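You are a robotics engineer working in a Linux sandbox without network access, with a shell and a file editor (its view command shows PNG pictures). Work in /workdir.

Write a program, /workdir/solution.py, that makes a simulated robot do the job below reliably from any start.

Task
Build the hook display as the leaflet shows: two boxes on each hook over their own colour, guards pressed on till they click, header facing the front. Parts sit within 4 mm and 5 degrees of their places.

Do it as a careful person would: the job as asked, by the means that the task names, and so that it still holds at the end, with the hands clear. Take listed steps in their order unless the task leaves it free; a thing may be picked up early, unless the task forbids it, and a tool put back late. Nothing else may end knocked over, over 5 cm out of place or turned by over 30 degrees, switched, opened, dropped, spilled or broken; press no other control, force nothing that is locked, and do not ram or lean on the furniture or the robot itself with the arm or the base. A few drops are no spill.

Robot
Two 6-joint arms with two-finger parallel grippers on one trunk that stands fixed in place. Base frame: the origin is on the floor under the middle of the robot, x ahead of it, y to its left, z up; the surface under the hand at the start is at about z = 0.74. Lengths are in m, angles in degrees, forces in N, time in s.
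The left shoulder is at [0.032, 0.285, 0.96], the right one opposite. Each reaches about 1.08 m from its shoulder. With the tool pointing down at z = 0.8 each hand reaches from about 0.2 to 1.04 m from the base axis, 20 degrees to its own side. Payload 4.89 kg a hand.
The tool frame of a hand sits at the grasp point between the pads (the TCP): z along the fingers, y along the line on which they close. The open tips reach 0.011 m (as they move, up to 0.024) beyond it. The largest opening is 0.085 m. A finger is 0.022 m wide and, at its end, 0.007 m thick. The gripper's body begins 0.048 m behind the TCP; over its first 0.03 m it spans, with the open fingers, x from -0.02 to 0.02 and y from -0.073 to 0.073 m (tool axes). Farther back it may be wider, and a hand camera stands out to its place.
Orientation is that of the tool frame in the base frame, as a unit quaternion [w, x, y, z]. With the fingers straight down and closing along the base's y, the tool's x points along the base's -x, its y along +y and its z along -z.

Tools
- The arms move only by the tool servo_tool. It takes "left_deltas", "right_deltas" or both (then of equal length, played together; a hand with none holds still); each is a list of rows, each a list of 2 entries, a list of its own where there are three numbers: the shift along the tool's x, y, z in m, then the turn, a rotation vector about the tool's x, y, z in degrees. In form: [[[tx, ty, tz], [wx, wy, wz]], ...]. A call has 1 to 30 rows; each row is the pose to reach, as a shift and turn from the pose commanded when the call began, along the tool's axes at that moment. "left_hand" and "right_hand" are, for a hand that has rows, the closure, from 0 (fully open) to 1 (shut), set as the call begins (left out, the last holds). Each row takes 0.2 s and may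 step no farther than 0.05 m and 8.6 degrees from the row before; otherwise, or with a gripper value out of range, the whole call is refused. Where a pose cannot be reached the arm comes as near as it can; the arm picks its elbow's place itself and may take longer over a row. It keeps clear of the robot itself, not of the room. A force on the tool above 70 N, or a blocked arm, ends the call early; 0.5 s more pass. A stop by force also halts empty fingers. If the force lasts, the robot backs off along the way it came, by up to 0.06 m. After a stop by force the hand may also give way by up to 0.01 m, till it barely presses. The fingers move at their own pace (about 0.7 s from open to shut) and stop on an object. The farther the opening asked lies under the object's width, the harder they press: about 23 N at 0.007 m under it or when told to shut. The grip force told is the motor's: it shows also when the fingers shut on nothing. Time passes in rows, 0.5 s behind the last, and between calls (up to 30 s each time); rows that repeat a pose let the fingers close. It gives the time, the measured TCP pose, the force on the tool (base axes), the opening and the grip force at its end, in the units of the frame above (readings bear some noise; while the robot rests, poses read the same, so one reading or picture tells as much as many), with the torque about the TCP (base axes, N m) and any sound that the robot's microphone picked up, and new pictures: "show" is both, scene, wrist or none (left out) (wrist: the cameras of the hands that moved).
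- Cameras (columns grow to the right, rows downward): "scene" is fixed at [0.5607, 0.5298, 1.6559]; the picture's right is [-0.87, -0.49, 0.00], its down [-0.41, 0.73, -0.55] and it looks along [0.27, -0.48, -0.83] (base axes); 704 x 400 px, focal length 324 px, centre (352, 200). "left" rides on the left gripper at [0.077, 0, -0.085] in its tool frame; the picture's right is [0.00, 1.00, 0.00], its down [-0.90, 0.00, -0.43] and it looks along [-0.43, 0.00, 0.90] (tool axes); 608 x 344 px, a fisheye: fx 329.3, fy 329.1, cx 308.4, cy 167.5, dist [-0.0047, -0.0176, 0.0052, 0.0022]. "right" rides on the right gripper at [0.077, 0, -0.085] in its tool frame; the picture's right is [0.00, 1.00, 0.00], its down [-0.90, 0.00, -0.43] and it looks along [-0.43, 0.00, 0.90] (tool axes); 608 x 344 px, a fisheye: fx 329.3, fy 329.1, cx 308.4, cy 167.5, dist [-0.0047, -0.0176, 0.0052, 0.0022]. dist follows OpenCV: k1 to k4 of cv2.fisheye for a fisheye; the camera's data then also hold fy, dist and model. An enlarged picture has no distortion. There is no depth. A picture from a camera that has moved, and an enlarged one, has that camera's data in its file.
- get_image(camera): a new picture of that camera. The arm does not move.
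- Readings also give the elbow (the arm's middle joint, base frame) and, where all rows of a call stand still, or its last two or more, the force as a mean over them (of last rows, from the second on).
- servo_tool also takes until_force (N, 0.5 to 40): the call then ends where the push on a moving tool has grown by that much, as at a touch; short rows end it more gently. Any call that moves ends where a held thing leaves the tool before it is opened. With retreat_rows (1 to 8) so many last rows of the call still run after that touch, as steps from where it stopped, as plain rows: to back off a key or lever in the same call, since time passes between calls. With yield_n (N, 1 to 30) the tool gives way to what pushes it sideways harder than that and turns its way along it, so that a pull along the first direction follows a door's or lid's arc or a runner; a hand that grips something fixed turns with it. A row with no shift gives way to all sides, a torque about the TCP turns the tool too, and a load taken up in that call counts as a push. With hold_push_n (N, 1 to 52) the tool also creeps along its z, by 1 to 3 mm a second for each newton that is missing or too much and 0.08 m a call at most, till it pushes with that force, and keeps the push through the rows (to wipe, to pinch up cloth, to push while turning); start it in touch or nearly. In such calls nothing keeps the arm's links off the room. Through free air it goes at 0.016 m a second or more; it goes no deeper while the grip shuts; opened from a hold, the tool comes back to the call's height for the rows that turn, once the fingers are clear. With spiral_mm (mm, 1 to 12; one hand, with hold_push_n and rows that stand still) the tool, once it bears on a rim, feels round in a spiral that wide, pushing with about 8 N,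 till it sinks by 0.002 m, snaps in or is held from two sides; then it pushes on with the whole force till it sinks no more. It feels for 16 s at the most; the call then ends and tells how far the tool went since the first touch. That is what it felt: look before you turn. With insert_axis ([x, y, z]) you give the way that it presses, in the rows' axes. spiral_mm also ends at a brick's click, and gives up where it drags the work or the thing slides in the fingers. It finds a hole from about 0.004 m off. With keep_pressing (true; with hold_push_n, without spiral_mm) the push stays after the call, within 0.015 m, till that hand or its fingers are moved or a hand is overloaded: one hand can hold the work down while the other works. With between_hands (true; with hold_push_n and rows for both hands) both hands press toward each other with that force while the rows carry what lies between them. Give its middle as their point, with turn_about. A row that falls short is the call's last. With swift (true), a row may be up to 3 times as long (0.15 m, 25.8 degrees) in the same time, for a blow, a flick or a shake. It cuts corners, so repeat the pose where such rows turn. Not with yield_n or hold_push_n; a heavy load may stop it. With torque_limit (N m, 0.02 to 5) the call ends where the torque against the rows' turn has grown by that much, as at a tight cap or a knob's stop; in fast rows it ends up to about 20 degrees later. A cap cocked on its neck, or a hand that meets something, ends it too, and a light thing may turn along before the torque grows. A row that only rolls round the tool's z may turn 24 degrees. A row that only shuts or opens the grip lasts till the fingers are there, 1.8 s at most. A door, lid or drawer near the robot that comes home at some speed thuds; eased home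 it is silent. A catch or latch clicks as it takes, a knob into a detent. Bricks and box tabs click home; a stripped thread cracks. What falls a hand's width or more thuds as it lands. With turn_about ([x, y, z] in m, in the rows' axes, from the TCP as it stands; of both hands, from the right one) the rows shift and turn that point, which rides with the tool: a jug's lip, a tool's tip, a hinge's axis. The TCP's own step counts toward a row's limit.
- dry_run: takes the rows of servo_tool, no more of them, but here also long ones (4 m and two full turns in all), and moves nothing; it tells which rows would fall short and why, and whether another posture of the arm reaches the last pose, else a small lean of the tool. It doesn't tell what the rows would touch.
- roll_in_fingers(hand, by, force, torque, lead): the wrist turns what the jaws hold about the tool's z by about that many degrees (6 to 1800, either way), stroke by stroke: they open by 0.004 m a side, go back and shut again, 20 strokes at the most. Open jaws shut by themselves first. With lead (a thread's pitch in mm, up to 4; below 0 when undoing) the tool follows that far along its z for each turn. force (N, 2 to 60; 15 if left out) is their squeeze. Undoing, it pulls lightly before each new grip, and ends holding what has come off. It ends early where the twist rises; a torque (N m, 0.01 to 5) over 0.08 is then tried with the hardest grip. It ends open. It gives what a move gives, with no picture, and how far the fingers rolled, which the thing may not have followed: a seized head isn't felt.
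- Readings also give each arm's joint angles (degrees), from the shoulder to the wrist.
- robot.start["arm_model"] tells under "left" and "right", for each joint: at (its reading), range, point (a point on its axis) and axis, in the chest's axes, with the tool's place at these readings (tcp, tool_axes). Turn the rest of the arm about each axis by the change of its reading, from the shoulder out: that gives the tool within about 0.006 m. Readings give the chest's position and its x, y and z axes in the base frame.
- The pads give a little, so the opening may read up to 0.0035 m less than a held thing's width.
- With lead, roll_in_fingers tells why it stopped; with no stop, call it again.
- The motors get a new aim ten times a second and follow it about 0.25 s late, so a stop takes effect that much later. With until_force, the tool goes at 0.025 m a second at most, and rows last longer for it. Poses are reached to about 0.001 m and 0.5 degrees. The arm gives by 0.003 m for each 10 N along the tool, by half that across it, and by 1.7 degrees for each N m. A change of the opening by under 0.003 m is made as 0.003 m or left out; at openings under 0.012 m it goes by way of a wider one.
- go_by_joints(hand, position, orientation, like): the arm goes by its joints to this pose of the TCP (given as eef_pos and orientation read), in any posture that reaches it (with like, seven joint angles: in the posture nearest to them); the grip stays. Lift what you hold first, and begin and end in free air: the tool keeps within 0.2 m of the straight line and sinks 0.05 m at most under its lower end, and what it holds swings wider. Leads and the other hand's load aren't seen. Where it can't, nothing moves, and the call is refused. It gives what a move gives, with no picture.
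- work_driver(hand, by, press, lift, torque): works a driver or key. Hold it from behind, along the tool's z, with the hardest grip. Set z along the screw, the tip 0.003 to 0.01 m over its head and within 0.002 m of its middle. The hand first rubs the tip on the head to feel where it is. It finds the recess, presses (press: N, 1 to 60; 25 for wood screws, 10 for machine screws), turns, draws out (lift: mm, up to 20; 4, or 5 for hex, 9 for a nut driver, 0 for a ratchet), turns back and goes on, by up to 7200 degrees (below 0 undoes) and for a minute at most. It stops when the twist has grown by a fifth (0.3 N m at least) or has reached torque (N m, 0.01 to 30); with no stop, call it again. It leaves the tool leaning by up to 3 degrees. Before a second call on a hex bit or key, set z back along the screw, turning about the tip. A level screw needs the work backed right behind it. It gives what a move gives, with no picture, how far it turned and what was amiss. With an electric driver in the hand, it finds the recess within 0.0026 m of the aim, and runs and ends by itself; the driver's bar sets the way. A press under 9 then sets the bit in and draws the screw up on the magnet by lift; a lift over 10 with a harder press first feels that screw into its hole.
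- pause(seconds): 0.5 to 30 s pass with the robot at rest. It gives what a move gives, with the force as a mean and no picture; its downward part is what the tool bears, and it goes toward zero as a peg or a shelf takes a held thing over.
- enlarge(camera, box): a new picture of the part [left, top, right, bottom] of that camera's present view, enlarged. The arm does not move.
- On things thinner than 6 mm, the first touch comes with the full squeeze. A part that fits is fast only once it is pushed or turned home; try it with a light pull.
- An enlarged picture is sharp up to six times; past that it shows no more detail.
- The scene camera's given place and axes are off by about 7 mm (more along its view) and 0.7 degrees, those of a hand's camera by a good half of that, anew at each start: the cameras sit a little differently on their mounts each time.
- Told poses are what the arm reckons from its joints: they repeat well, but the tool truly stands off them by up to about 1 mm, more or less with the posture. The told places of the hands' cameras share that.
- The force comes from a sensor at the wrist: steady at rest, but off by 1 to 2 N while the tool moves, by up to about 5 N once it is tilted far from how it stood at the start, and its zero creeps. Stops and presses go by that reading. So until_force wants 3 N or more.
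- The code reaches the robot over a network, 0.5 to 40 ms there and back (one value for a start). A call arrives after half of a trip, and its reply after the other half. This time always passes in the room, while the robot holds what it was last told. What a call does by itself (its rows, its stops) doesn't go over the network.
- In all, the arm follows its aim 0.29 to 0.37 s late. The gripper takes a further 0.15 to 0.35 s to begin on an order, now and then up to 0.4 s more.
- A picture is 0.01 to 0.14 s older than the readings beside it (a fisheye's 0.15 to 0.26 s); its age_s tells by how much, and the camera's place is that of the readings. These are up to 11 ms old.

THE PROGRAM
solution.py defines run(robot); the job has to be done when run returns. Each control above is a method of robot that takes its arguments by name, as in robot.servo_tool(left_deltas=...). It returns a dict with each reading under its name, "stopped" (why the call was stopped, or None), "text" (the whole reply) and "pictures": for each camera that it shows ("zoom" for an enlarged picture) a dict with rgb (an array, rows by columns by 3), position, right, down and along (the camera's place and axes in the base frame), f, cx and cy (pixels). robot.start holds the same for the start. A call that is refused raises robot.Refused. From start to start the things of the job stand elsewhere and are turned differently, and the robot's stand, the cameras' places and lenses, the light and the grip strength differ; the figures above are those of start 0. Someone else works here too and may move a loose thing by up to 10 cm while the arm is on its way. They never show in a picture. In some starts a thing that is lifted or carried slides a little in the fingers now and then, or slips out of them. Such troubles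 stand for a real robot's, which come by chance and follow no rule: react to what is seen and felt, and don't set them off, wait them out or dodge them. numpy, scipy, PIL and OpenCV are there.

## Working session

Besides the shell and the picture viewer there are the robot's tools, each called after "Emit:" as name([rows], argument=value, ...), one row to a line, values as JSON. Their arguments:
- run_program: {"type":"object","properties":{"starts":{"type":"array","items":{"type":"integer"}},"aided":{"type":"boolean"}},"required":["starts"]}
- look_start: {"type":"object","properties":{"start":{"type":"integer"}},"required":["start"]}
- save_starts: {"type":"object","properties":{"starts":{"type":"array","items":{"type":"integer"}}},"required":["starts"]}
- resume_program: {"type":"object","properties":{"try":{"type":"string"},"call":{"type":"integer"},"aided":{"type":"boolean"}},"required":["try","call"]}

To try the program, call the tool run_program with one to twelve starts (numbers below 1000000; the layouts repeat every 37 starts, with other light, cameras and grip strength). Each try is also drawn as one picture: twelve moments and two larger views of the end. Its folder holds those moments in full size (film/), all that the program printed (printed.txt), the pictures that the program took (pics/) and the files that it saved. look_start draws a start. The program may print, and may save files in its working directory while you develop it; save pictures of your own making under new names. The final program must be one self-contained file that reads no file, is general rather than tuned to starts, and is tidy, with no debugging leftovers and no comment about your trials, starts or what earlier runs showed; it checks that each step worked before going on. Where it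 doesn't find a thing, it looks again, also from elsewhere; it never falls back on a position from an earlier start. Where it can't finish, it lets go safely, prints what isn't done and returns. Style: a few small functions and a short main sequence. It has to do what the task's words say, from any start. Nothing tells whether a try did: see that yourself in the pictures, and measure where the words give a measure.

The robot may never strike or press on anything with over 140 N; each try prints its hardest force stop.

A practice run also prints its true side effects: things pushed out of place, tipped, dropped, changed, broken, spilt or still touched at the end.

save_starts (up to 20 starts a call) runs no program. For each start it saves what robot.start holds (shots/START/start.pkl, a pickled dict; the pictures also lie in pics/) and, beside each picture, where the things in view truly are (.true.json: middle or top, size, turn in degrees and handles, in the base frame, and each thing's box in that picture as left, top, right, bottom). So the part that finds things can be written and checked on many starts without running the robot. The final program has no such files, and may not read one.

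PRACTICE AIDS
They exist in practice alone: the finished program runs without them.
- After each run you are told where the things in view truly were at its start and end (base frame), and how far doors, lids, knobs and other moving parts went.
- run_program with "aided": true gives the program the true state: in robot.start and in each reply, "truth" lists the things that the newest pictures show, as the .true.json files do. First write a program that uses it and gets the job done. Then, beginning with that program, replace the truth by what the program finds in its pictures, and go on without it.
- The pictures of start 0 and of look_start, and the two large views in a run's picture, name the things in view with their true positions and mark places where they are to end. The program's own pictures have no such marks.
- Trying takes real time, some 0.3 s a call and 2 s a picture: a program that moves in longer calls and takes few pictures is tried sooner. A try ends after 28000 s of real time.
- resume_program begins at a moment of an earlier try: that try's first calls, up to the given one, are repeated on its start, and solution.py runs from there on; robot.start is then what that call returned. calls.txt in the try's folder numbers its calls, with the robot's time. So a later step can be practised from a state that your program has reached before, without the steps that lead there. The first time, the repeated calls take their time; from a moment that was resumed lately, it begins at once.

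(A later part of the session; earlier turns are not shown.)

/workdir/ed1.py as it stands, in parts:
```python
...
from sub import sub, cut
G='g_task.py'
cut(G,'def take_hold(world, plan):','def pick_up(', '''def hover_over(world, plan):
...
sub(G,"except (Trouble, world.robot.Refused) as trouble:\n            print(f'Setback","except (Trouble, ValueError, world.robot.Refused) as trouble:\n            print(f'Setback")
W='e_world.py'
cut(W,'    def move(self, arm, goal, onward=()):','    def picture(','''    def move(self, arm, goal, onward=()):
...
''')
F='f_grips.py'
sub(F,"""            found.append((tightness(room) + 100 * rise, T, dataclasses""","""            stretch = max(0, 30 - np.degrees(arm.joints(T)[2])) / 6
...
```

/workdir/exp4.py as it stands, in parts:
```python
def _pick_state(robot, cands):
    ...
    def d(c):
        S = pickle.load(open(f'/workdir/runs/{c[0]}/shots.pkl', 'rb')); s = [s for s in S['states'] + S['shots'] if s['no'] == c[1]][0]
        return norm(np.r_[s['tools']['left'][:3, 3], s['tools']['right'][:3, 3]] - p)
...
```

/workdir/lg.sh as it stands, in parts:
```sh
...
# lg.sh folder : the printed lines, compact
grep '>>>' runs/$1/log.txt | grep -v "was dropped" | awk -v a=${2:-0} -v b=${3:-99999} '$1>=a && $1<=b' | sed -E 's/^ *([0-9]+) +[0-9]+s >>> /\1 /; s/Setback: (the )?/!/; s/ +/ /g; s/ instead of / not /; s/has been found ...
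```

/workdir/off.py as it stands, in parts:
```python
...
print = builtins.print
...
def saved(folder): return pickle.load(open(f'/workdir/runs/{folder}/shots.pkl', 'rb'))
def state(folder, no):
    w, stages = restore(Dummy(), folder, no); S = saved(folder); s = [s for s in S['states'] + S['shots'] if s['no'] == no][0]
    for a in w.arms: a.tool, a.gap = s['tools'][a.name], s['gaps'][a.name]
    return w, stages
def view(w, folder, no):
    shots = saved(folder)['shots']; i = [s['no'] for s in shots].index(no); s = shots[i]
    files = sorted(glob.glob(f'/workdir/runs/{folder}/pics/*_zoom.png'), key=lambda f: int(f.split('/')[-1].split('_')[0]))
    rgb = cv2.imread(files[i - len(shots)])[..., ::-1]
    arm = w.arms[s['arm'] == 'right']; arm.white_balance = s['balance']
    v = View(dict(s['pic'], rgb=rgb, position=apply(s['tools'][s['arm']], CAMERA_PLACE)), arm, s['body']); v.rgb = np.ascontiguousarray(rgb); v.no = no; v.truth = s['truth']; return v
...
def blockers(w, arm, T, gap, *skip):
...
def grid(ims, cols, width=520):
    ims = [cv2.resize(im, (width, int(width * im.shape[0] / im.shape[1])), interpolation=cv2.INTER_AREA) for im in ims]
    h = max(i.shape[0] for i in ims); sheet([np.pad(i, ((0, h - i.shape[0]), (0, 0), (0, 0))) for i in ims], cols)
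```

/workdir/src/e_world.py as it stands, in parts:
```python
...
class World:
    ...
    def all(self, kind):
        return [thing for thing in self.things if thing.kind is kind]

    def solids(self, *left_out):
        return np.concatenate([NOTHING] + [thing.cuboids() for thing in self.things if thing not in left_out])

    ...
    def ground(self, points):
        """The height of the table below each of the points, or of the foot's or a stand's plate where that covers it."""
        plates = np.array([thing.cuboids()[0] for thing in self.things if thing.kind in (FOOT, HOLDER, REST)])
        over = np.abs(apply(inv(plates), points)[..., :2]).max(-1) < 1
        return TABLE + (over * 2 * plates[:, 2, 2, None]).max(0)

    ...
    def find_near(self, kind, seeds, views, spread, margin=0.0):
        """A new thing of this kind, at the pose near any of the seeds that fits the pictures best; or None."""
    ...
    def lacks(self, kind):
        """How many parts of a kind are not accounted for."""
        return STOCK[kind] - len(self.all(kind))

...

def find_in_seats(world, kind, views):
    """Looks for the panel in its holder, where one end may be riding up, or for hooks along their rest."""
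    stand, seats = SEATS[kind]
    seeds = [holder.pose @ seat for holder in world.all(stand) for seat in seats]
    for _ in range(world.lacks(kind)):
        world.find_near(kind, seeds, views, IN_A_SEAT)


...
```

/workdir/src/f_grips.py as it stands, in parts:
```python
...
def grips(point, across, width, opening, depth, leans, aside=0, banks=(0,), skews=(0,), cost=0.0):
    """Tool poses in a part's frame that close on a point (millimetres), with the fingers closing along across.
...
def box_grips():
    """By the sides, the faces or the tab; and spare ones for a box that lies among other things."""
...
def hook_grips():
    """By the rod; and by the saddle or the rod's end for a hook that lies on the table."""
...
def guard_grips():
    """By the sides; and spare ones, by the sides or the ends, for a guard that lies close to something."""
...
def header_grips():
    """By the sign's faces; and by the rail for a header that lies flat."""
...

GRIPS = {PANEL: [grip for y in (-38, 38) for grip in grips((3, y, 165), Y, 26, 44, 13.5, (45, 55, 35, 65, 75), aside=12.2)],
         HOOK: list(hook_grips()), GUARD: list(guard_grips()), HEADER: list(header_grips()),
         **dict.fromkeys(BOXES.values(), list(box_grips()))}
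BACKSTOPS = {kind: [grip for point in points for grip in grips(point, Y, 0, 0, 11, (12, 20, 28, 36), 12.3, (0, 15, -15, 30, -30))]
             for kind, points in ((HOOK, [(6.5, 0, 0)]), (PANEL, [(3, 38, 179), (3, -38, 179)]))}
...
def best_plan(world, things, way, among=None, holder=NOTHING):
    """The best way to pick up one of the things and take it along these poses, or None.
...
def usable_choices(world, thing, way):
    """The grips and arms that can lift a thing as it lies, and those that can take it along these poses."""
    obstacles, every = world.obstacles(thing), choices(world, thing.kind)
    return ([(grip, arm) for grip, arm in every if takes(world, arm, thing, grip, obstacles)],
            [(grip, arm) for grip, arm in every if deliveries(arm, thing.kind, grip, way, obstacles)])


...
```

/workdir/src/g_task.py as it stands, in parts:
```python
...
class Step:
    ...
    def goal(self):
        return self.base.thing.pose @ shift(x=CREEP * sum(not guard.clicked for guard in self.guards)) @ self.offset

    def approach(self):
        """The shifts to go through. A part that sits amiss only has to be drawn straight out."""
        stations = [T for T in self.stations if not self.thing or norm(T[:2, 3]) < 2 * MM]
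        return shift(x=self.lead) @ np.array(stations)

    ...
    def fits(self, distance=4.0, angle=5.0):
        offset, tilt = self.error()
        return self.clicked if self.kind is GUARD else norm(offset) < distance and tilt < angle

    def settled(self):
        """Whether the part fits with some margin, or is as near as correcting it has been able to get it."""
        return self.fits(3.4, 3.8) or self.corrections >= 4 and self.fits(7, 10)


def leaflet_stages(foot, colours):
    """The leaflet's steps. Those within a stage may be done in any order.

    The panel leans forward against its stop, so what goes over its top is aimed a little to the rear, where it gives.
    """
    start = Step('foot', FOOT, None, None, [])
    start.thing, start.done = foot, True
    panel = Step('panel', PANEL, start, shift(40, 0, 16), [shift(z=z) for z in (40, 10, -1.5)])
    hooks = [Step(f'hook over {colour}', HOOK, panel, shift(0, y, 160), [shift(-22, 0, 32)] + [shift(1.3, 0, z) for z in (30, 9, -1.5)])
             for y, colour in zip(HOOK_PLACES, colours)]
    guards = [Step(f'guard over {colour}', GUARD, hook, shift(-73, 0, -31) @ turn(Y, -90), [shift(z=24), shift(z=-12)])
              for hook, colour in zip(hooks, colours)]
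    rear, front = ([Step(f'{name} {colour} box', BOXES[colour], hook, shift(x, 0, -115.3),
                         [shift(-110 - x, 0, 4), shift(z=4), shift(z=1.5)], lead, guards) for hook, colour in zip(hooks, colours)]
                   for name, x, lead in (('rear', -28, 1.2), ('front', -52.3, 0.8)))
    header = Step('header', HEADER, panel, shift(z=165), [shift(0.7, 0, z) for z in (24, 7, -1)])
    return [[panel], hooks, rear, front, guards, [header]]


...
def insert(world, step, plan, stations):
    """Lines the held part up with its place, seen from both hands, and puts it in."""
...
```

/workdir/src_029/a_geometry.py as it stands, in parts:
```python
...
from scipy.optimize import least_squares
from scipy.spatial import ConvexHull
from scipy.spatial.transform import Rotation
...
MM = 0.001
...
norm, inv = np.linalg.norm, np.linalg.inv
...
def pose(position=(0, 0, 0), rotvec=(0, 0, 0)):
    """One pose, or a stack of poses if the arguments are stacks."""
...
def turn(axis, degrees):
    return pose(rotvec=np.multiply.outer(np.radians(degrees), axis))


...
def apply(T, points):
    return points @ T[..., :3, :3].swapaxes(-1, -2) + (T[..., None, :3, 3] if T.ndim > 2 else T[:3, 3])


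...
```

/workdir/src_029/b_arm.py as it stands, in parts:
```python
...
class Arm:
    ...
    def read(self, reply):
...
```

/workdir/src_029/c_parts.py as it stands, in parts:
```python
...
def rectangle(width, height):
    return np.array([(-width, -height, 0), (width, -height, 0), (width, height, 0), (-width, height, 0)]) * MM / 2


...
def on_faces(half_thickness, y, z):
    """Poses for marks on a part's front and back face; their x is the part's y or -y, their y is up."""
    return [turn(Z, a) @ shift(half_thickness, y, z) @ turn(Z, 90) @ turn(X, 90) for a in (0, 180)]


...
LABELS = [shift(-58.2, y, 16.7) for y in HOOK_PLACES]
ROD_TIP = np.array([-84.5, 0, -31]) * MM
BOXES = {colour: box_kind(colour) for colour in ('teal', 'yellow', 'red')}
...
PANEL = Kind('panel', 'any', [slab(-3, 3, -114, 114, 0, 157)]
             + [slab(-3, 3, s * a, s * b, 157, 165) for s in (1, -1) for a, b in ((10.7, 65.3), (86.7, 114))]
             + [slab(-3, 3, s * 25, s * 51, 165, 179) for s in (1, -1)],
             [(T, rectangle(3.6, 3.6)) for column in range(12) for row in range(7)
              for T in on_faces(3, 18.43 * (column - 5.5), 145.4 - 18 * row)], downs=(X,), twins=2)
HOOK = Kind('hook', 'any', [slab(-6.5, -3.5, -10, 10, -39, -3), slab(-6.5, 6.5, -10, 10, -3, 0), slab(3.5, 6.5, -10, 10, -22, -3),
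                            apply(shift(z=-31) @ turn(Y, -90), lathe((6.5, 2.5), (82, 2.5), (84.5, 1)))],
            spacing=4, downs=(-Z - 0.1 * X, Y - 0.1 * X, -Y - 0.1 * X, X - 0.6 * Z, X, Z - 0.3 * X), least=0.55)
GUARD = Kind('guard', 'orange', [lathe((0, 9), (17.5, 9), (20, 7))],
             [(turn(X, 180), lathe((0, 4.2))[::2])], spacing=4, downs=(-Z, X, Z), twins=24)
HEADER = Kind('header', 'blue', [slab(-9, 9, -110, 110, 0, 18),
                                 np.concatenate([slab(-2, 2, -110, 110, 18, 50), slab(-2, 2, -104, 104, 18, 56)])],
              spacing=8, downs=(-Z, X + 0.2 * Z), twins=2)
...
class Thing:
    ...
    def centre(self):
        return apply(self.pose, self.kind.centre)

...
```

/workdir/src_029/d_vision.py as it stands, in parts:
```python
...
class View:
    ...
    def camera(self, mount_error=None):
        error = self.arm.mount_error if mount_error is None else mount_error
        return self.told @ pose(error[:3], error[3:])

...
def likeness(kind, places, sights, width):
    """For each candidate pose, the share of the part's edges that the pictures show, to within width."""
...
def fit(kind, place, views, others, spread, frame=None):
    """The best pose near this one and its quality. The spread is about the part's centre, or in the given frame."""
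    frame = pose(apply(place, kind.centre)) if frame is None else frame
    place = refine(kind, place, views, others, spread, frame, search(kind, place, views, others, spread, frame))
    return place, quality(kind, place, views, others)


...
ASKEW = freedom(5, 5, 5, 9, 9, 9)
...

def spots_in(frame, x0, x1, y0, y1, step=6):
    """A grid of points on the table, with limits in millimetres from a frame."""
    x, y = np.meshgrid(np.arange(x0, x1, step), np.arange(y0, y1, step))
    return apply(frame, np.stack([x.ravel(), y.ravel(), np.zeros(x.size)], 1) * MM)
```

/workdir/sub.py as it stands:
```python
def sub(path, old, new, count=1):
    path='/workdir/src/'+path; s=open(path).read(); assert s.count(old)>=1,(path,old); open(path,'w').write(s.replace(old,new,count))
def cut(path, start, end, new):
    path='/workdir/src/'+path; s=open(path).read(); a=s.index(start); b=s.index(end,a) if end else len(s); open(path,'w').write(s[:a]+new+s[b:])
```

```bash
cd /workdir && python3 - <<'E'
import sys; sys.path.insert(0,'/workdir')
from sub import sub, cut
G='g_task.py'
sub(G,"(('rear', -28, 1.2), ('front', -52.3, 0.8))","(('rear', -28.5, 0.9), ('front', -52.7, 0.5))")
sub(G,"self.fits(3.4, 3.8) or self.corrections >= 4 and self.fits(7, 10)","self.fits(2.7 + 0.3 * self.corrections, 3.8) or self.corrections >= 4 and self.fits(7, 10)")
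E
for s in 81 82 83 84 85; do echo == $s; ./lg.sh 028_start$s 0 9999 700; grep -E "find panel|near panel" runs/028_start$s/log.txt | cut -c1-140 | head -8; done; ls runs/028_start84 runs/028_start84/film; cat dP.py drop.py; cat exp4.py c1.py
```

```text
== 81
46 DROP panel [835 -50 916]|76 amiss panel [ 0. 0.5 15.5] 8.0|90 The panel met resistance.|95 The panel met resistance.|100 The panel met resistance.|105 The panel met resistance.|110 The panel met resistance.|115 The panel met resistance.|116 !panel does not go in.|116 set down panel|144 amiss panel [-0.3 6.1 16.7] 4.4|178 Not done: hook over teal, hook over yellow, hook over red, rear teal bo|

 19  39s    find panel holder [([1001, -242, 753], '', [0.0, 0.0, 1.0])]
 19  39s    near panel ([1001, -242, 836], 'E [2.1 0.5 1.6] tilt 0')
 76 193s    near panel ([835, -50, 861], 'E [ 0.6 -0.   1. ] tilt 8')
== 82
47 DROP panel [ 835 -150 916]|91 Not done: hook over teal, hook over yellow, hook over red, rear teal box|

 19  42s    find panel holder [([982, -465, 753], '', [0.0, -0.0, 1.0])]
 19  42s    near panel ([982, -465, 836], 'E [ 0.6 -0.3  1.7] tilt 0')
 77 198s    near panel ([834, -150, 846], 'E [-0.1 -0.3  1.4] tilt 0')
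== 83
46 DROP panel [884 -50 900]|76 amiss panel [ 0.1 6.7 15.1] 7.7|110 Not done: hook over teal, hook over yellow, hook over red, rear teal bo|

 19  40s    find panel holder [([1061, -300, 752], '', [-0.0, 0.0, 1.0])]
 19  40s    near panel ([1061, -300, 836], 'E [0.4 0.4 1.6] tilt 0')
 76 195s    near panel ([884, -43, 860], 'E [-0.2 -0.3  0.6] tilt 8')
== 84
46 DROP panel [ 954 -223 906]|96 !no part for the panel -.|153 !no part for the panel -.|199 !no part for the panel -.|203 Not done: panel, hook over teal, hook over yellow, hook over red, rear |

 19  41s    find panel holder [([1012, -323, 752], '', [0.0, -0.0, 1.0])]
 19  41s    near panel ([1012, -323, 837], 'E [ 0.5 -0.3  2. ] tilt 0')
 75 195s    near panel None
 75 195s    near panel None
 75 195s    find panel []
 85 230s    near panel None
 85 230s    find panel []
 96 275s    near panel None
== 85
46 DROP panel [890 -97 893]|86 drag panel right [ -70 -370 0]|116 !no part for the panel -.|172 !no part for the panel -.|176 Not done: panel, hook over teal, hook over yellow, hook over red, rear |

 19  39s    find panel holder [([949, -193, 752], '', [0.0, 0.0, 1.0])]
 19  39s    near panel ([949, -192, 836], 'E [-0.4  1.2  1.3] tilt 0')
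 76 192s    near panel None
 76 192s    near panel None
 76 192s    find panel []
 86 229s    near panel None
 86 229s    find panel [([993, -105, 767], 'E [0.6 0.5 0.1] tilt 99', [-1.0, -0.0, -0.2])]
106 296s    near panel None
runs/028_start84:
calls.txt
film
film.png
log.txt
pics
printed.txt
shots.pkl
solution.py

runs/028_start84/film:
00_0s.png
01_25s.png
02_64s.png
03_93s.png
04_128s.png
05_168s.png
06_211s.png
07_287s.png
08_376s.png
09_501s.png
10_636s.png
11_763s.png
_QUOTA = {'hook': 0, 'box': 0, 'guard': 0, 'header': 0, 'panel': 1}; _CHANCE = {'hook': 0.6, 'box': 0.35, 'guard': 0.6, 'header': 1, 'panel': 1}
_ROWS = {'panel': (2, 16)}
_open = open_steps
def open_steps(stages): return _open(stages[:1])
ROUNDS = 4

# forced drops, to practise the recovery: at a random row after the lift begins
PATIENCE = 30
_go = Arm.go
def _dropping(arm, waypoints, step=0.04):
    rng = _D.setdefault('rng', np.random.default_rng(int(abs(arm.tool[:3, 3].sum()) * 1e6)))
    key = arm.held and arm.held.kind.name.split()[-1]
    if arm.held and not arm.held.on_display and not arm.other.held:
        if _D.get('for') is not arm.taken_from:
            _D['for'] = arm.taken_from
            _D['row'] = int(rng.integers(*_ROWS.get(key, (0, 17)))) if _QUOTA[key] and rng.random() < _CHANCE[key] else None
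            _D['lifting'] = True
        n = _D['row']
        if n is not None and (n <= 0 or not _D['lifting']):
            _QUOTA[key] -= 1; thing = arm.held; _D['row'] = None
            arm.follow(waypoints[:max(n, 1)], step, settle=0); print('DROP', key, (thing.centre() * 1e3).astype(int)); arm.held = None
            arm.servo([arm.aim], arm.gap + 0.014); thing.doubtful = True
            raise Trouble(f'the {thing.kind.name} was dropped')
        _D['lifting'] = False
    _go(arm, waypoints, step)
Arm.go = _dropping

def _pick_state(robot, cands):
    p = np.array(robot.start['left_eef_pos'] + robot.start['right_eef_pos'] if isinstance(robot.start['left_eef_pos'], list) else np.r_[robot.start['left_eef_pos'], robot.start['right_eef_pos']])
    def d(c):
        S = pickle.load(open(f'/workdir/runs/{c[0]}/shots.pkl', 'rb')); s = [s for s in S['states'] + S['shots'] if s['no'] == c[1]][0]
        return norm(np.r_[s['tools']['left'][:3, 3], s['tools']['right'][:3, 3]] - p)
    return min(cands, key=d)
def _run(robot):
    w, stages = restore(robot, *_pick_state(robot, _CANDS)); _D['stages'] = stages
    build(w, stages, *_ARGS)
    print('open', [s.name for s in open_steps(stages)])
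_CANDS = [('025_start75', 559), ('025_start76', 443), ('025_start80', 738)]; _ARGS = (); ROUNDS = 4
_wrap('search_table', lambda w, v: _log('   truth', [(t['name'], (np.array(t['centre']) * 1e3).astype(int).tolist(), t['tilt']) for t in _D['last'] if t['name'] in ('header sign', 'tip guard')]))
```

View /workdir/runs/028_start84/film.png

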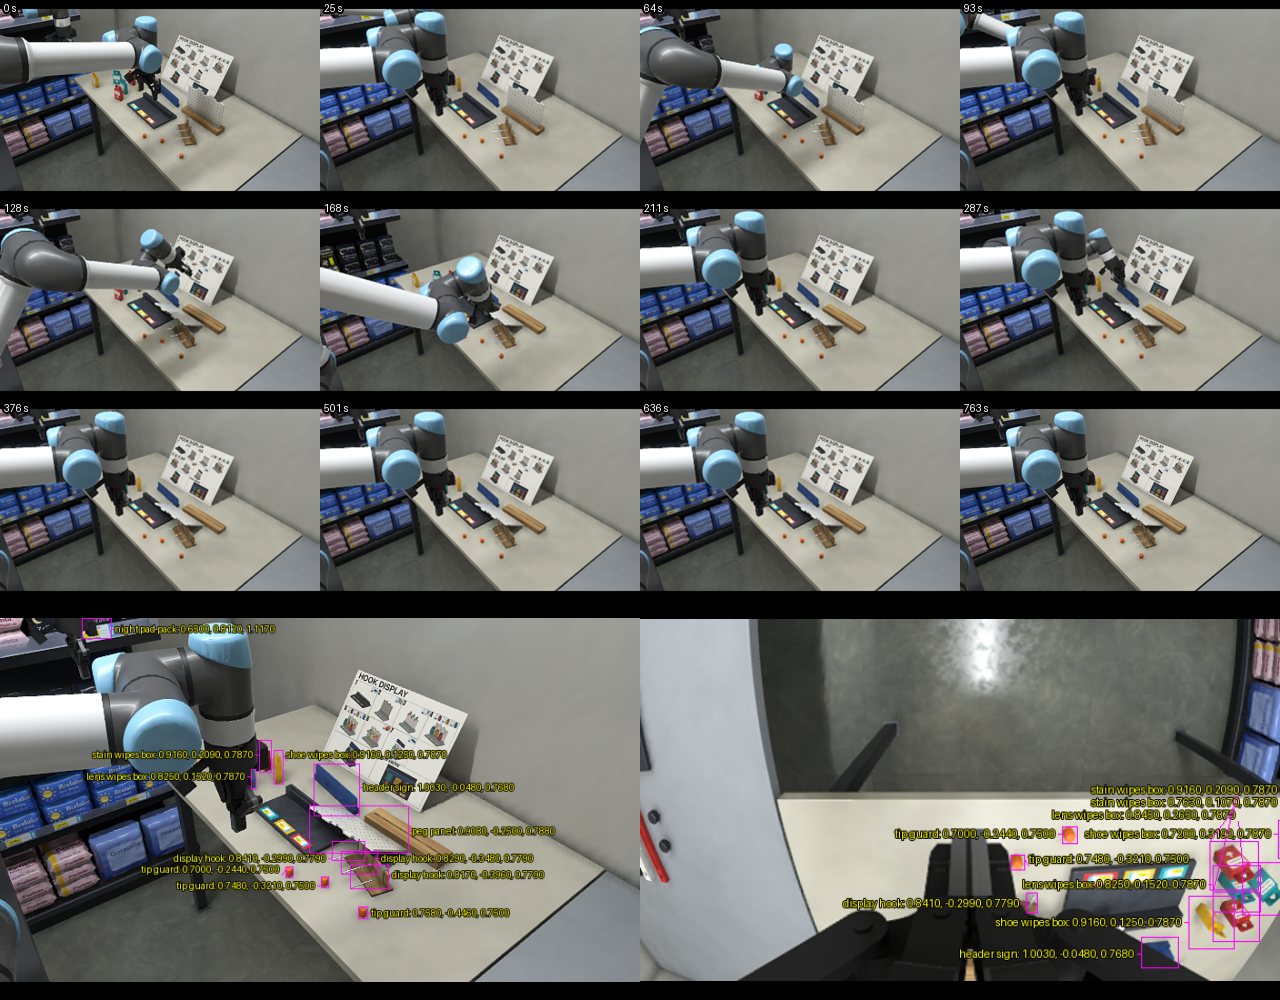

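View /workdir/runs/028_start85/film.png

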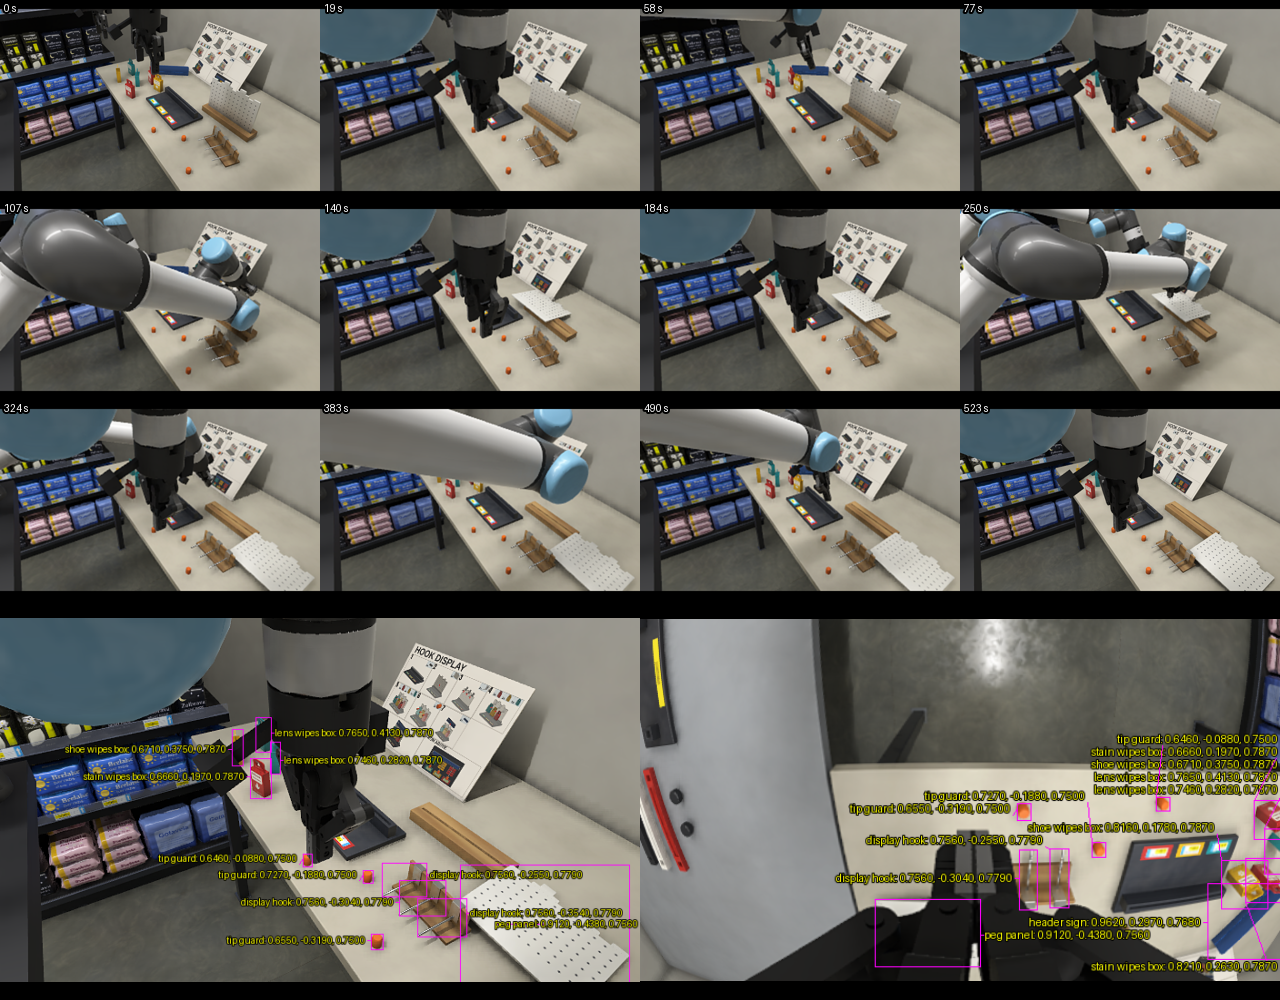

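```bash
cd /workdir && for f in runs/*/log.txt; do grep -H "slipped out" $f | sed -E 's#runs/(.*)/log.txt: *#\1 #; s/>>> Setback: the//; s/ slipped out of the fingers.//; s/ +[0-9]+s//' ; done | tr '\n' '|' | cut -c1-2500; echo; ls runs/*/log.txt | wc -l; awk '$1>=36 && $1<=100' runs/030_start92/log.txt | cut -c1-150 | head -30
```

```text
017_start38 44  panel|019_start10 119  hook|019_start44 44  panel|022_start10 141  yellow box|022_start10 232  red box|022_start10 436  header|024_start53 44  panel|025_start80 259  red box|029_start87 337  teal box|029_start87 510  guard|029_start88 539  guard|030_start92 44  panel|030_start92 210  red box|030_start93 122  teal box|

58
 38 100s    refit panel [38] q 0.97 ok [ 0.6 -0.2 -1.3] [ 0.2  0.2 -0. ] E [-0.  -0.   0.8] tilt 0
 44 109s    stopped: row 5 (right hand): the held thing left the tool; the commanded pose is now the meas
 44 109s >>> Setback: the panel slipped out of the fingers.
 44 109s RECOVER
 44 109s    open right None [-0.4  0.1  0.5]
 63 152s INSPECT
 73 176s    refit foot [66, 68, 71, 73] q 0.97 ok [ 0.4 -0.2 -0. ] [-0. -0.  0.] E [-0.1 -0.6 -0. ] tilt 0
 73 176s    near panel None
 73 176s    near panel ([961, -368, 835], 'E [-0.2  0.5 -0. ] tilt 2')
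 83 204s    near panel ([961, -368, 836], 'E [-0.5  0.1  0. ] tilt 2')
 83 204s    lacking []
 83 204s PICK panel right grip 0 cost 0.5 [ 961.5 -368.9  836. ]
 86 211s    refit panel [86] q 0.97 ok [ 0.1 -0.1 -0.3] [0.  0.  0.1] E [-0.4 -0.  -0.3] tilt 2
 92 221s    gap 25.7 force [-0.9  0.2 -1.5]
 97 235s    refit foot [96, 97] q 0.94 ok [ 0.1  0.  -0. ] [-0. -0. -0.] E [-0.  -0.6 -0. ] tilt 0
 97 235s    refit panel [96, 97] q 0.96 ok [-0.6 -0.5  0.4] [-0.2  0.3 -0.2] E [ 0.3 -0.7  1.1] tilt 1
 99 239s    open right [ 836.1 -100.8  756.8] [-0.3  1.5  3.4]
```

```bash
cd /workdir && for x in 017_start38:44 019_start10:119 019_start44:44 022_start10:141 022_start10:232 022_start10:436 024_start53:44 025_start80:259 029_start87:337 029_start87:510 030_start92:210 030_start93:122; do f=${x%:*}; n=${x#*:}; echo "$x: $(awk -v n=$n '$1>=n-8 && $1<=n' runs/$f/log.txt | grep -E "gap|stopped" | sed -E 's/ +/ /g' | cut -c1-50 | tr '\n' '|')"; done; sed -n 44,45p runs/030_start92/calls.txt | cut -c1-400
```

```text
017_start38:44:  44 119s stopped: stopped in row 5 (right hand): t|
019_start10:119: 114 242s stopped: stopped in row 8 (right hand): t|
019_start44:44:  44 120s stopped: stopped in row 5 (right hand): t|
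022_start10:141: 139 311s gap 49.2 force [0.3 0.1 1.3]|141 319s stopped: row 15 (left hand): the held thi|
022_start10:232: 231 516s gap 49.2 force [0.5 1. 2.1]|232 520s stopped: row 16 (left hand): the held thi|
022_start10:436: 435 995s gap 3.9 force [ 1.2 -0.7 0.8]|436 998s stopped: row 8 (left hand): the held thin|
024_start53:44:  44 120s stopped: row 5 (right hand): the held thi|
025_start80:259: 258 575s gap 49.6 force [-0.5 -1.4 3.1]|259 578s stopped: row 15 (left hand): the held thi|
029_start87:337: 332 742s gap 49.2 force [ 1.7 -4.2 -1.9]|337 752s stopped: row 7 (left hand): the held thin|
029_start87:510: 510 1055s stopped: row 4 (right hand): the held th|
030_start92:210: 208 421s gap 49.2 force [ 0.1 0.4 -1.4]|210 429s stopped: row 7 (left hand): the held thin|
030_start93:122: 121 244s gap 49.6 force [ 0.7 -0.5 -3. ]|122 246s stopped: row 10 (left hand): the held thi|
44 108.7 s servo_tool
45 110.1 s servo_tool
```

```bash
cd /workdir && cat > t3.py <<'E'
exec(open('/workdir/off.py').read())
ims=[]
for f,lo,hi in (('028_start84',47,66),('028_start85',47,66)):
    nos=[s['no'] for s in saved(f)['shots'] if lo<=s['no']<=hi]; print(f,[s['no'] for s in saved(f)['shots']][:60])
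    w,_=state(f,nos[0])
    ims+=[view(w,f,n).rgb for n in nos[-3:]]
    print(ims[0].shape,[t for s in saved(f)['shots'] if s['no']==nos[-1] for t in s['truth'] if 'panel' in t['name']])
grid(ims,3,430)
E
python3 t3.py
```

```text
028_start84 [4, 8, 10, 12, 15, 17, 19, 22, 24, 27, 30, 32, 35, 38, 52, 54, 56, 60, 63, 65, 68, 70, 73, 75, 78, 80, 83, 85, 88, 90, 94, 96, 99, 101, 103, 106, 108, 110, 113, 115, 118, 120, 123, 125, 128, 130, 134, 136, 140, 142, 145, 147, 151, 153, 156, 158, 160, 163, 166, 168]
(608, 608, 3) [{'name': 'peg panel', 'centre': [0.908, -0.25, 0.788], 'size': [0.228, 0.006, 0.179], 'yaw': -86.0, 'tilt': 59, 'foot_top_z': [0.739, 0.836]}, {'name': 'panel holder', 'centre': [1.022, -0.323, 0.753], 'size': [0.25, 0.06, 0.026], 'yaw': -86.0, 'tilt': 0, 'foot_top_z': [0.74, 0.766]}]
028_start85 [4, 8, 10, 12, 15, 17, 19, 22, 24, 27, 30, 32, 35, 38, 52, 55, 57, 61, 64, 66, 69, 71, 74, 76, 79, 81, 84, 86, 95, 97, 99, 102, 104, 106, 109, 111, 114, 116, 119, 122, 124, 127, 130, 132, 135, 137, 140, 142, 145, 147, 150, 152, 155, 157, 160, 162, 165, 167, 170, 172]
(608, 608, 3) [{'name': 'peg panel', 'centre': [0.993, -0.106, 0.767], 'size': [0.228, 0.006, 0.179], 'yaw': -89.0, 'tilt': 99, 'foot_top_z': [0.751, 0.784]}, {'name': 'panel holder', 'centre': [0.956, -0.192, 0.753], 'size': [0.25, 0.06, 0.026], 'yaw': -88.0, 'tilt': 0, 'foot_top_z': [0.74, 0.766]}]
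```

View /workdir/v/m.png

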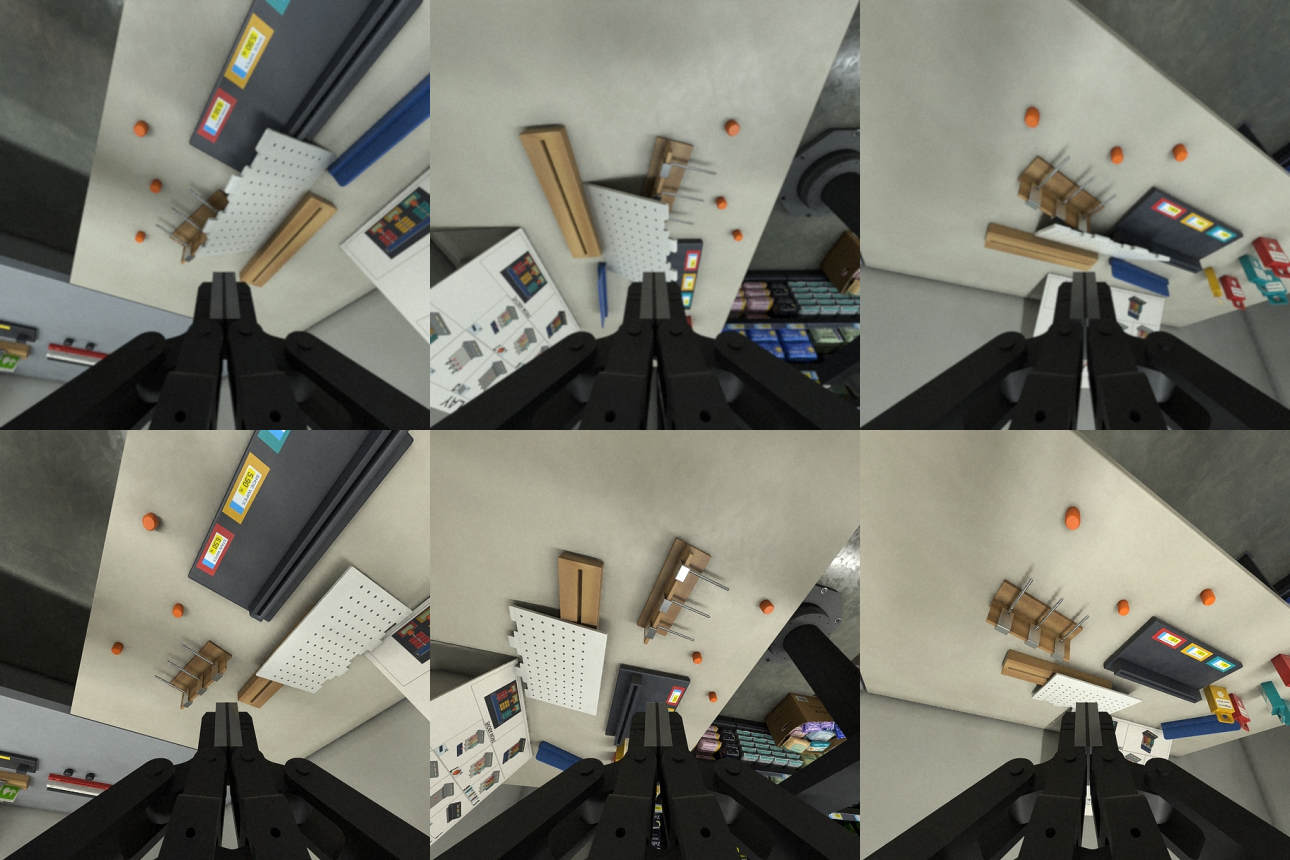

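```bash
cd /workdir && cat > t3.py <<'E'
exec(open('/workdir/off.py').read())
print(cv2.__version__)
HOLES = np.array([(18.43 * (column - 5.5), 145.4 - 18 * row, 0) for row in range(7) for column in range(12)]) * MM
def dots(view):
    light = view.lab[..., 0]
    paper = cv2.morphologyEx(light, cv2.MORPH_CLOSE, np.ones((9, 9)))
    dark = paper - light
    ring=cv2.morphologyEx(dark, cv2.MORPH_TOPHAT, np.ones((1,9))), cv2.morphologyEx(dark, cv2.MORPH_TOPHAT, np.ones((9,1)))
    peaks = (dark == cv2.dilate(dark, np.ones((5, 5)))) & (np.minimum(*ring) > 4) & (paper > 50) & (view.hsv[..., 1] < 0.25)
    return np.argwhere(peaks)[:, ::-1].astype(np.float32)
ims=[]
for f,lo,hi in (('028_start84',47,96),('028_start85',47,116)):
    nos=[s['no'] for s in saved(f)['shots'] if lo<=s['no']<=hi]
    w,_=state(f,nos[0]); out=[]
    for n in nos:
        v=view(w,f,n); p=dots(v); t=time.time(); r=[]
        for fl in (cv2.CALIB_CB_SYMMETRIC_GRID, cv2.CALIB_CB_SYMMETRIC_GRID|cv2.CALIB_CB_CLUSTERING):
            try: r.append(int(cv2.findCirclesGrid(p[:,None], (12,7), fl, None, cv2.CirclesGridFinderParameters())[0]))
            except Exception as e: r.append(str(e)[:50])
        out.append(f'{n}:{len(p)} {r} {time.time()-t:.1f}s')
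        if n in (60,63,64,61,78,79):
            im=v.rgb.copy()
            for x,y in p.astype(int): cv2.circle(im,(x,y),2,(255,0,0),-1)
            ims.append(im)
    print(f,out)
grid(ims,3,430)
E
python3 t3.py 2>&1 | cut -c1-1200
```

```text
4.12.0
028_start84 ['52:344 [0, 0] 0.4s', '54:262 [0, 0] 0.2s', '56:159 [0, 0] 0.0s', '60:200 [0, 0] 0.1s', '63:243 [0, 0] 0.1s', '65:48 [0, 0] 0.0s', '68:320 [0, 0] 0.3s', '70:124 [0, 0] 0.0s', '73:284 [0, 0] 0.4s', '75:333 [0, 0] 0.3s', '78:78 [0, 0] 0.0s', '80:91 [0, 0] 0.0s', '83:192 [0, 0] 0.1s', '85:202 [0, 0] 0.1s', '88:199 [0, 0] 0.1s', '90:266 [0, 0] 0.2s', '94:138 [0, 0] 0.1s', '96:316 [0, 0] 0.3s']
028_start85 ['52:285 [0, 0] 0.2s', '55:188 [0, 0] 0.1s', '57:166 [0, 0] 0.0s', '61:241 [0, 0] 0.3s', '64:344 [0, 0] 0.3s', '66:173 [0, 0] 0.1s', '69:476 [0, 0] 0.9s', '71:257 [0, 0] 0.1s', '74:163 [0, 0] 0.1s', '76:221 [0, 0] 0.1s', '79:139 [0, 0] 0.0s', '81:265 [0, 0] 0.2s', '84:132 [0, 0] 0.0s', '86:156 [0, 0] 0.1s', '95:70 [0, 0] 0.0s', '97:256 [0, 0] 0.1s', '99:201 [0, 0] 0.1s', '102:230 [0, 0] 0.1s', '104:283 [0, 0] 0.2s', '106:322 [0, 0] 0.3s', '109:192 [0, 0] 0.1s', '111:128 [0, 0] 0.0s', '114:46 [0, 0] 0.0s', '116:172 [0, 0] 0.1s']
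```

```bash
cd /workdir && python3 - <<'E'
import sys; sys.path.insert(0,'/workdir')
from sub import sub, cut
sub('a_geometry.py','from scipy.spatial import ConvexHull','from scipy.spatial import ConvexHull, KDTree')
sub('c_parts.py',"""             [(T, rectangle(3.6, 3.6)) for column in range(12) for row in range(7)
              for T in on_faces(3, 18.43 * (column - 5.5), 145.4 - 18 * row)], downs=(X,), twins=2)""",
"""             [(T, rectangle(3.6, 3.6)) for faces in PEG_HOLES for T in faces], downs=(X,), twins=2)""")
sub('c_parts.py',"ROD_TIP = ","PEG_HOLES = np.array([on_faces(3, 18.43 * (column - 5.5), 145.4 - 18 * row) for column in range(12) for row in range(7)])\nROD_TIP = ")
sub('d_vision.py',"def spots_in(",'''def dark_dots(view):
    """The pixels of small dark spots on a pale, colourless ground."""
    light = view.lab[..., 0]
    depth = np.minimum(*(cv2.morphologyEx(light, cv2.MORPH_BLACKHAT, np.ones(shape)) for shape in ((1, 11), (11, 1))))
    peaks = (depth == cv2.dilate(depth, np.ones((7, 7)))) & (depth > 4) & (light + depth > 50) & (view.hsv[..., 1] < 0.25)
    return np.argwhere(peaks)[:, ::-1].astype(float)


def lattice(dots, tree, seed):
    """The cells and the pixels of the dots that form a regular grid with the seed."""
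    steps = dots[tree.query(seed, 5)[1][1:]] - seed
    across = steps[np.argmax(steps @ [steps[0, 1], -steps[0, 0]] / norm(steps, axis=1) ** 2)]
    mapping = np.array([[*steps[0], 0], [*across, 0], [*seed, 1]]).T
    for radius in (1, 2, 3, 5, 8):
        cells = np.array(list(itertools.product(np.arange(-radius, radius + 1.0), repeat=2)))
        misses, nearest = tree.query(cv2.perspectiveTransform(cells[None], mapping)[0])
        hit = misses < 1 + 0.15 * norm(steps[0])
        if len(set(nearest[hit])) < 8 * radius or (mapping := cv2.findHomography(cells[hit], dots[nearest[hit]])[0]) is None:
            return [], []
    return cells[hit], dots[nearest[hit]]


def poses_by_holes(view):
    """Poses of the panel that account for a grid of holes in the picture, the likeliest first."""
    dots = dark_dots(view)
    tree = KDTree(dots)
    grids = [lattice(dots, tree, seed) for seed in dots[::3]] if len(dots) > 50 else []
    cells, pixels = max(grids, key=lambda grid: len(grid[0]), default=([], []))
    if not len(cells):
        return []
    points = np.column_stack([cells * 18.2 * MM, np.zeros(len(cells))])
    _, rotvec, position = cv2.solvePnP(points, (pixels - view.middle) / view.f, np.eye(3), None, flags=cv2.SOLVEPNP_IPPE)
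    hole = view.camera() @ pose(position.ravel(), rotvec.ravel())
    places = (hole @ turn(Z, range(0, 360, 90))[:, None] @ inv(PEG_HOLES[:, 0])).reshape(-1, 4, 4)
    return list(places[np.argsort(-likeness(PANEL, places, [(view, np.arange(len(PANEL.points)))], 2 * MM))])


def spots_in(''')
E
cat > t3.py <<'E'
exec(open('/workdir/off.py').read())
for f,lo,hi in (('028_start84',47,96),('028_start85',47,86),('028_start85',95,116)):
    nos=[s['no'] for s in saved(f)['shots'] if lo<=s['no']<=hi]
    w,_=state(f,nos[-1]); out=[]
    T=[t for s in saved(f)['shots'] if s['no'] in nos for t in s['truth'] if t['name']=='peg panel'][0]
    V=[view(w,f,n) for n in nos]
    for t in w.all(PANEL): w.things.remove(t)
    for v in V:
        t=time.time(); P=poses_by_holes(v)
        if P:
            t1=time.time()-t; pl,q=fit(PANEL,P[0],V[:6],w.solids(),ASKEW)
            print(f,v.no,(apply(P[0],PANEL.centre)-T['centre'])*1e3,'tilt %.0f/%d'%(np.degrees(np.arccos(P[0][2,2])),T['tilt']),'%.1fs'%t1,'fit',(apply(pl,PANEL.centre)-T['centre'])*1e3,'%.0f q %.2f'%(np.degrees(np.arccos(pl[2,2])),q))
    print(len(V),'views')
E
python3 t3.py 2>&1 | cut -c1-200
```

```text
028_start84 60 [  21.4 -104.1 -100.6] tilt 109/59 0.1s fit [  23.1 -106.1 -104.5] 107 q 0.15
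028_start84 63 [-0.2  3.1 -1.5] tilt 59/59 0.0s fit [ 0.  -0.8 -0.2] 59 q 0.63
028_start84 70 [  17.1 -112.5   58. ] tilt 62/59 0.1s fit [  16.5 -108.9   46.5] 57 q 0.33
028_start84 73 [  89.6 -212.6 -113.2] tilt 115/59 0.1s fit [  90.5 -214.3 -117.7] 97 q 0.11
028_start84 75 [  60.8 -130.3 -152.8] tilt 126/59 0.1s fit [  55.8 -131.6 -154.4] 129 q 0.10
028_start84 88 [ -58.5 -100.7  -48. ] tilt 91/59 0.1s fit [ -57.5 -100.7  -42.8] 102 q 0.18
028_start84 90 [-1.3  2.3 -0.7] tilt 59/59 0.1s fit [ 0.  -0.8 -0.3] 59 q 0.63
028_start84 94 [-0.2  0.3  1.8] tilt 58/59 0.1s fit [ 0.  -0.8 -0.2] 59 q 0.63
028_start84 96 [-24.3 -93.9 -70.8] tilt 68/59 0.1s fit [-17.8 -90.1 -63.8] 80 q 0.16
18 views
028_start85 55 [ -5.  -92.7 -42.3] tilt 58/99 0.1s fit [ -1.3 -86.8 -49.7] 66 q 0.28
028_start85 61 [-2.   1.3  2. ] tilt 100/99 0.0s fit [ 0.5  0.5 -0.4] 99 q 0.79
028_start85 64 [ 1.8  3.9 -3.1] tilt 100/99 0.0s fit [ 0.5  0.5 -0.4] 99 q 0.79
028_start85 71 [-4.1  0.4  3. ] tilt 100/99 0.1s fit [ 0.5  0.5 -0.4] 99 q 0.79
028_start85 74 [ 64.5 -15.9 -40.7] tilt 78/99 0.1s fit [ 62.4 -18.9 -46.5] 90 q 0.23
028_start85 76 [-1.9  0.2  2.1] tilt 100/99 0.1s fit [ 0.5  0.5 -0.4] 99 q 0.79
028_start85 81 [36.6 72.  43.8] tilt 79/99 0.1s fit [52.5 71.2 51.9] 91 q 0.44
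028_start85 86 [ 72.9 -97.9  34. ] tilt 47/99 0.1s fit [ 76.9 -95.1  33.4] 57 q 0.17
14 views
028_start85 102 [ 1.8 -0.4 -2.9] tilt 91/90 0.1s fit [ 0.9  0.5 -1.3] 90 q 0.90
028_start85 104 [-1.9  1.3  3. ] tilt 93/90 0.0s fit [ 0.8  0.5 -1.2] 90 q 0.90
028_start85 106 [  49.3  -59.3 -115.5] tilt 88/90 0.0s fit [  51.4  -59.8 -116.3] 89 q 0.16
10 views
```

```bash
cd /workdir && python3 - <<'E'
import sys; sys.path.insert(0,'/workdir')
from sub import sub, cut
cut('d_vision.py',"def poses_by_holes(view):","def spots_in(",'''def panel_by_holes(view):
    """The pose of the panel that best accounts for a grid of holes in the picture, or None.

    Seen at a slant, one of the grid's two steps may really be a diagonal.
    """
    dots = dark_dots(view)
    tree = KDTree(dots)
    grids = [lattice(dots, tree, seed) for seed in dots[::3] if len(dots) > 50]
    cells, pixels = max(grids, key=lambda grid: len(grid[0]), default=([], []))
    if not len(cells):
        return None
    places = []
    for a, b in ((0, 0), (1, 0), (-1, 0), (0, 1), (0, -1)):
        points = cells @ [[1, a, 0], [b, 1, 0]] * 18.2 * MM
        _, rotvec, position = cv2.solvePnP(points, (pixels - view.middle) / view.f, np.eye(3), None, flags=cv2.SOLVEPNP_IPPE)
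        for angle in range(0, 360, 90):
            places += list(view.camera() @ pose(position.ravel(), rotvec.ravel()) @ turn(Z, angle) @ inv(PEG_HOLES[:, 0]))
    return places[np.argmax(likeness(PANEL, np.array(places), [(view, np.arange(len(PANEL.points)))], 2 * MM))]


''')
sub('e_world.py',"""            find_in_seats(world, kind, views)
        if world.lacks(kind):""","""            find_in_seats(world, kind, views)
        if kind is PANEL and world.lacks(kind):
            world.find_near(kind, [place for view in views if (place := panel_by_holes(view)) is not None], views, ASKEW, 0.1)
        elif world.lacks(kind):""")
cut('f_grips.py',"GRIPS = {PANEL:","BACKSTOPS =",'''def panel_grips():
    """By the sides of a tab; the second kind is for a panel that lies flat."""
    for y in (-38, 38):
        yield from grips((3, y, 165), Y, 26, 44, 13.5, (45, 55, 35, 65, 75), aside=12.2)
    for y in (-38, 38):
        yield from grips((-3, y, 165), Y, 26, 40, 15, (90, 80), aside=13, cost=3)


GRIPS = {PANEL: list(panel_grips()), HOOK: list(hook_grips()), GUARD: list(guard_grips()), HEADER: list(header_grips()),
         **dict.fromkeys(BOXES.values(), list(box_grips()))}
''')
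E
cat > t3.py <<'E'
exec(open('/workdir/off.py').read())
for f,lo,hi in (('028_start84',47,96),('028_start85',47,86),('028_start85',95,116)):
    nos=[s['no'] for s in saved(f)['shots'] if lo<=s['no']<=hi]
    w,st=state(f,nos[-1]); out=[]
    T=[t for s in saved(f)['shots'] if s['no'] in nos for t in s['truth'] if t['name']=='peg panel'][0]
    V=[view(w,f,n) for n in nos]
    for t in w.all(PANEL): w.things.remove(t)
    t=time.time(); P=[panel_by_holes(v) for v in V]
    print(f,[None if p is None else int(norm(apply(p,PANEL.centre)-T['centre'])*1e3) for p in P],'%.1fs'%(time.time()-t))
    th=w.find_near(PANEL,[p for p in P[:6] if p is not None],V[:6],ASKEW,0.1)
    print('  found',th and ((th.centre()-T['centre'])*1e3,th.pose[:3,2],th.centre()))
    step=st[0][0]; way=[*(step.goal() @ step.approach()[:-1]), step.goal()]
    t=time.time(); plan=best_plan(w,[th],way); print('  plan',plan and (plan.cost,plan.arm.name,[g is plan.grip for g in GRIPS[PANEL]].index(True)),time.time()-t)
    L,D=usable_choices(w,th,way); ix=lambda C:[(a.name[0],[g is gg for g in GRIPS[PANEL]].index(True)) for gg,a in C]
    print('  lift',ix(L),'deliver',ix(D))
    if not plan:
        for g in GRIPS[PANEL][::2]:
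            for tw in PANEL.twins:
                Tt=th.pose@tw@g.taken
                if Tt[2,2]<-0.2: print('    ',GRIPS[PANEL].index(g),[blockers(w,a,Tt,g.opening,th) for a in w.arms])
E
python3 t3.py 2>&1 | cut -c1-400
```

```text
028_start84 [None, None, None, 2, 3, None, None, 2, 7, 1, None, None, None, None, 0, 2, 1, 3] 1.4s
  found (array([ 0. , -0.7, -0.2]), array([-0.9, -0.1,  0.5]), array([ 0.9, -0.3,  0.8]))
  plan (np.float64(1.9863109580541205), 'right', 11) 0.10996198654174805
  lift [('r', 1), ('r', 11), ('r', 3), ('r', 13), ('r', 5), ('r', 15), ('r', 7), ('r', 17), ('r', 9), ('r', 19)] deliver [('l', 0), ('r', 0), ('l', 10), ('r', 10), ('l', 2), ('r', 2), ('l', 12), ('r', 12), ('r', 4), ('l', 14), ('r', 14), ('l', 1), ('l', 11), ('r', 11), ('l', 6), ('r', 6), ('l', 16), ('r', 16), ('l', 3), ('l', 13), ('r', 13), ('l', 8), ('r', 8), ('l', 18), ('r', 18), ('l', 15), ('r
028_start85 [None, 11, None, 3, 5, None, None, 5, 4, 2, None, 1, None, 1] 1.2s
  found (array([ 0.5,  0.5, -0.5]), array([ 1. ,  0. , -0.2]), array([ 1. , -0.1,  0.8]))
  plan None 0.14187121391296387
  lift [] deliver [('l', 0), ('r', 0), ('l', 10), ('r', 10), ('l', 2), ('r', 2), ('l', 12), ('r', 12), ('l', 4), ('r', 4), ('l', 14), ('r', 14), ('l', 1), ('r', 1), ('l', 11), ('r', 11), ('l', 6), ('r', 6), ('l', 16), ('r', 16), ('l', 3), ('r', 3), ('l', 13), ('r', 13), ('l', 8), ('r', 8), ('l', 18), ('r', 18), ('l', 5), ('r', 5), ('l', 15), ('r', 15), ('l', 7), ('r', 7), ('l', 17), ('r', 17), ('l
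     0 ['unreachable', 'unreachable']
     2 ['unreachable', 'unreachable']
     4 ['unreachable', 'unreachable']
     6 ['unreachable', 'unreachable']
     8 ['unreachable', 'unreachable']
     10 ['unreachable', 'unreachable']
     12 ['unreachable', 'unreachable']
     14 ['unreachable', 'unreachable']
     16 ['unreachable', 'unreachable']
     18 ['unreachable', 'unreachable']
     20 ['unreachable', 'unreachable']
     22 ['unreachable', 'unreachable']
     24 ['unreachable', 'unreachable']
     26 ['unreachable', 'unreachable']
028_start85 [None, None, None, 3, 3, 7, None, None, None, None] 0.5s
  found (array([ 0.8,  0.5, -1.2]), array([ 1. ,  0.1, -0. ]), array([ 0.9, -0.4,  0.8]))
  plan None 0.14711308479309082
  lift [] deliver [('l', 0), ('r', 0), ('l', 10), ('r', 10), ('l', 2), ('r', 2), ('l', 12), ('r', 12), ('l', 4), ('r', 4), ('l', 14), ('r', 14), ('l', 1), ('r', 1), ('l', 11), ('r', 11), ('l', 6), ('r', 6), ('l', 16), ('r', 16), ('l', 3), ('r', 3), ('l', 13), ('r', 13), ('l', 8), ('r', 8), ('l', 18), ('r', 18), ('l', 5), ('r', 5), ('l', 15), ('r', 15), ('l', 7), ('r', 7), ('l', 17), ('r', 17), ('l
     0 ['unreachable', 'unreachable']
     2 ['unreachable', 'unreachable']
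     4 ['unreachable', 'unreachable']
     6 ['unreachable', 'unreachable']
     8 ['unreachable', 'unreachable']
     10 ['unreachable', 'unreachable']
     12 ['unreachable', 'unreachable']
     14 ['unreachable', 'unreachable']
     16 ['unreachable', 'unreachable']
     18 ['unreachable', 'unreachable']
     20 ['unreachable', 'unreachable']
     22 ['unreachable', 'unreachable']
     24 ['unreachable', 'unreachable']
     26 ['unreachable', 'unreachable']
```

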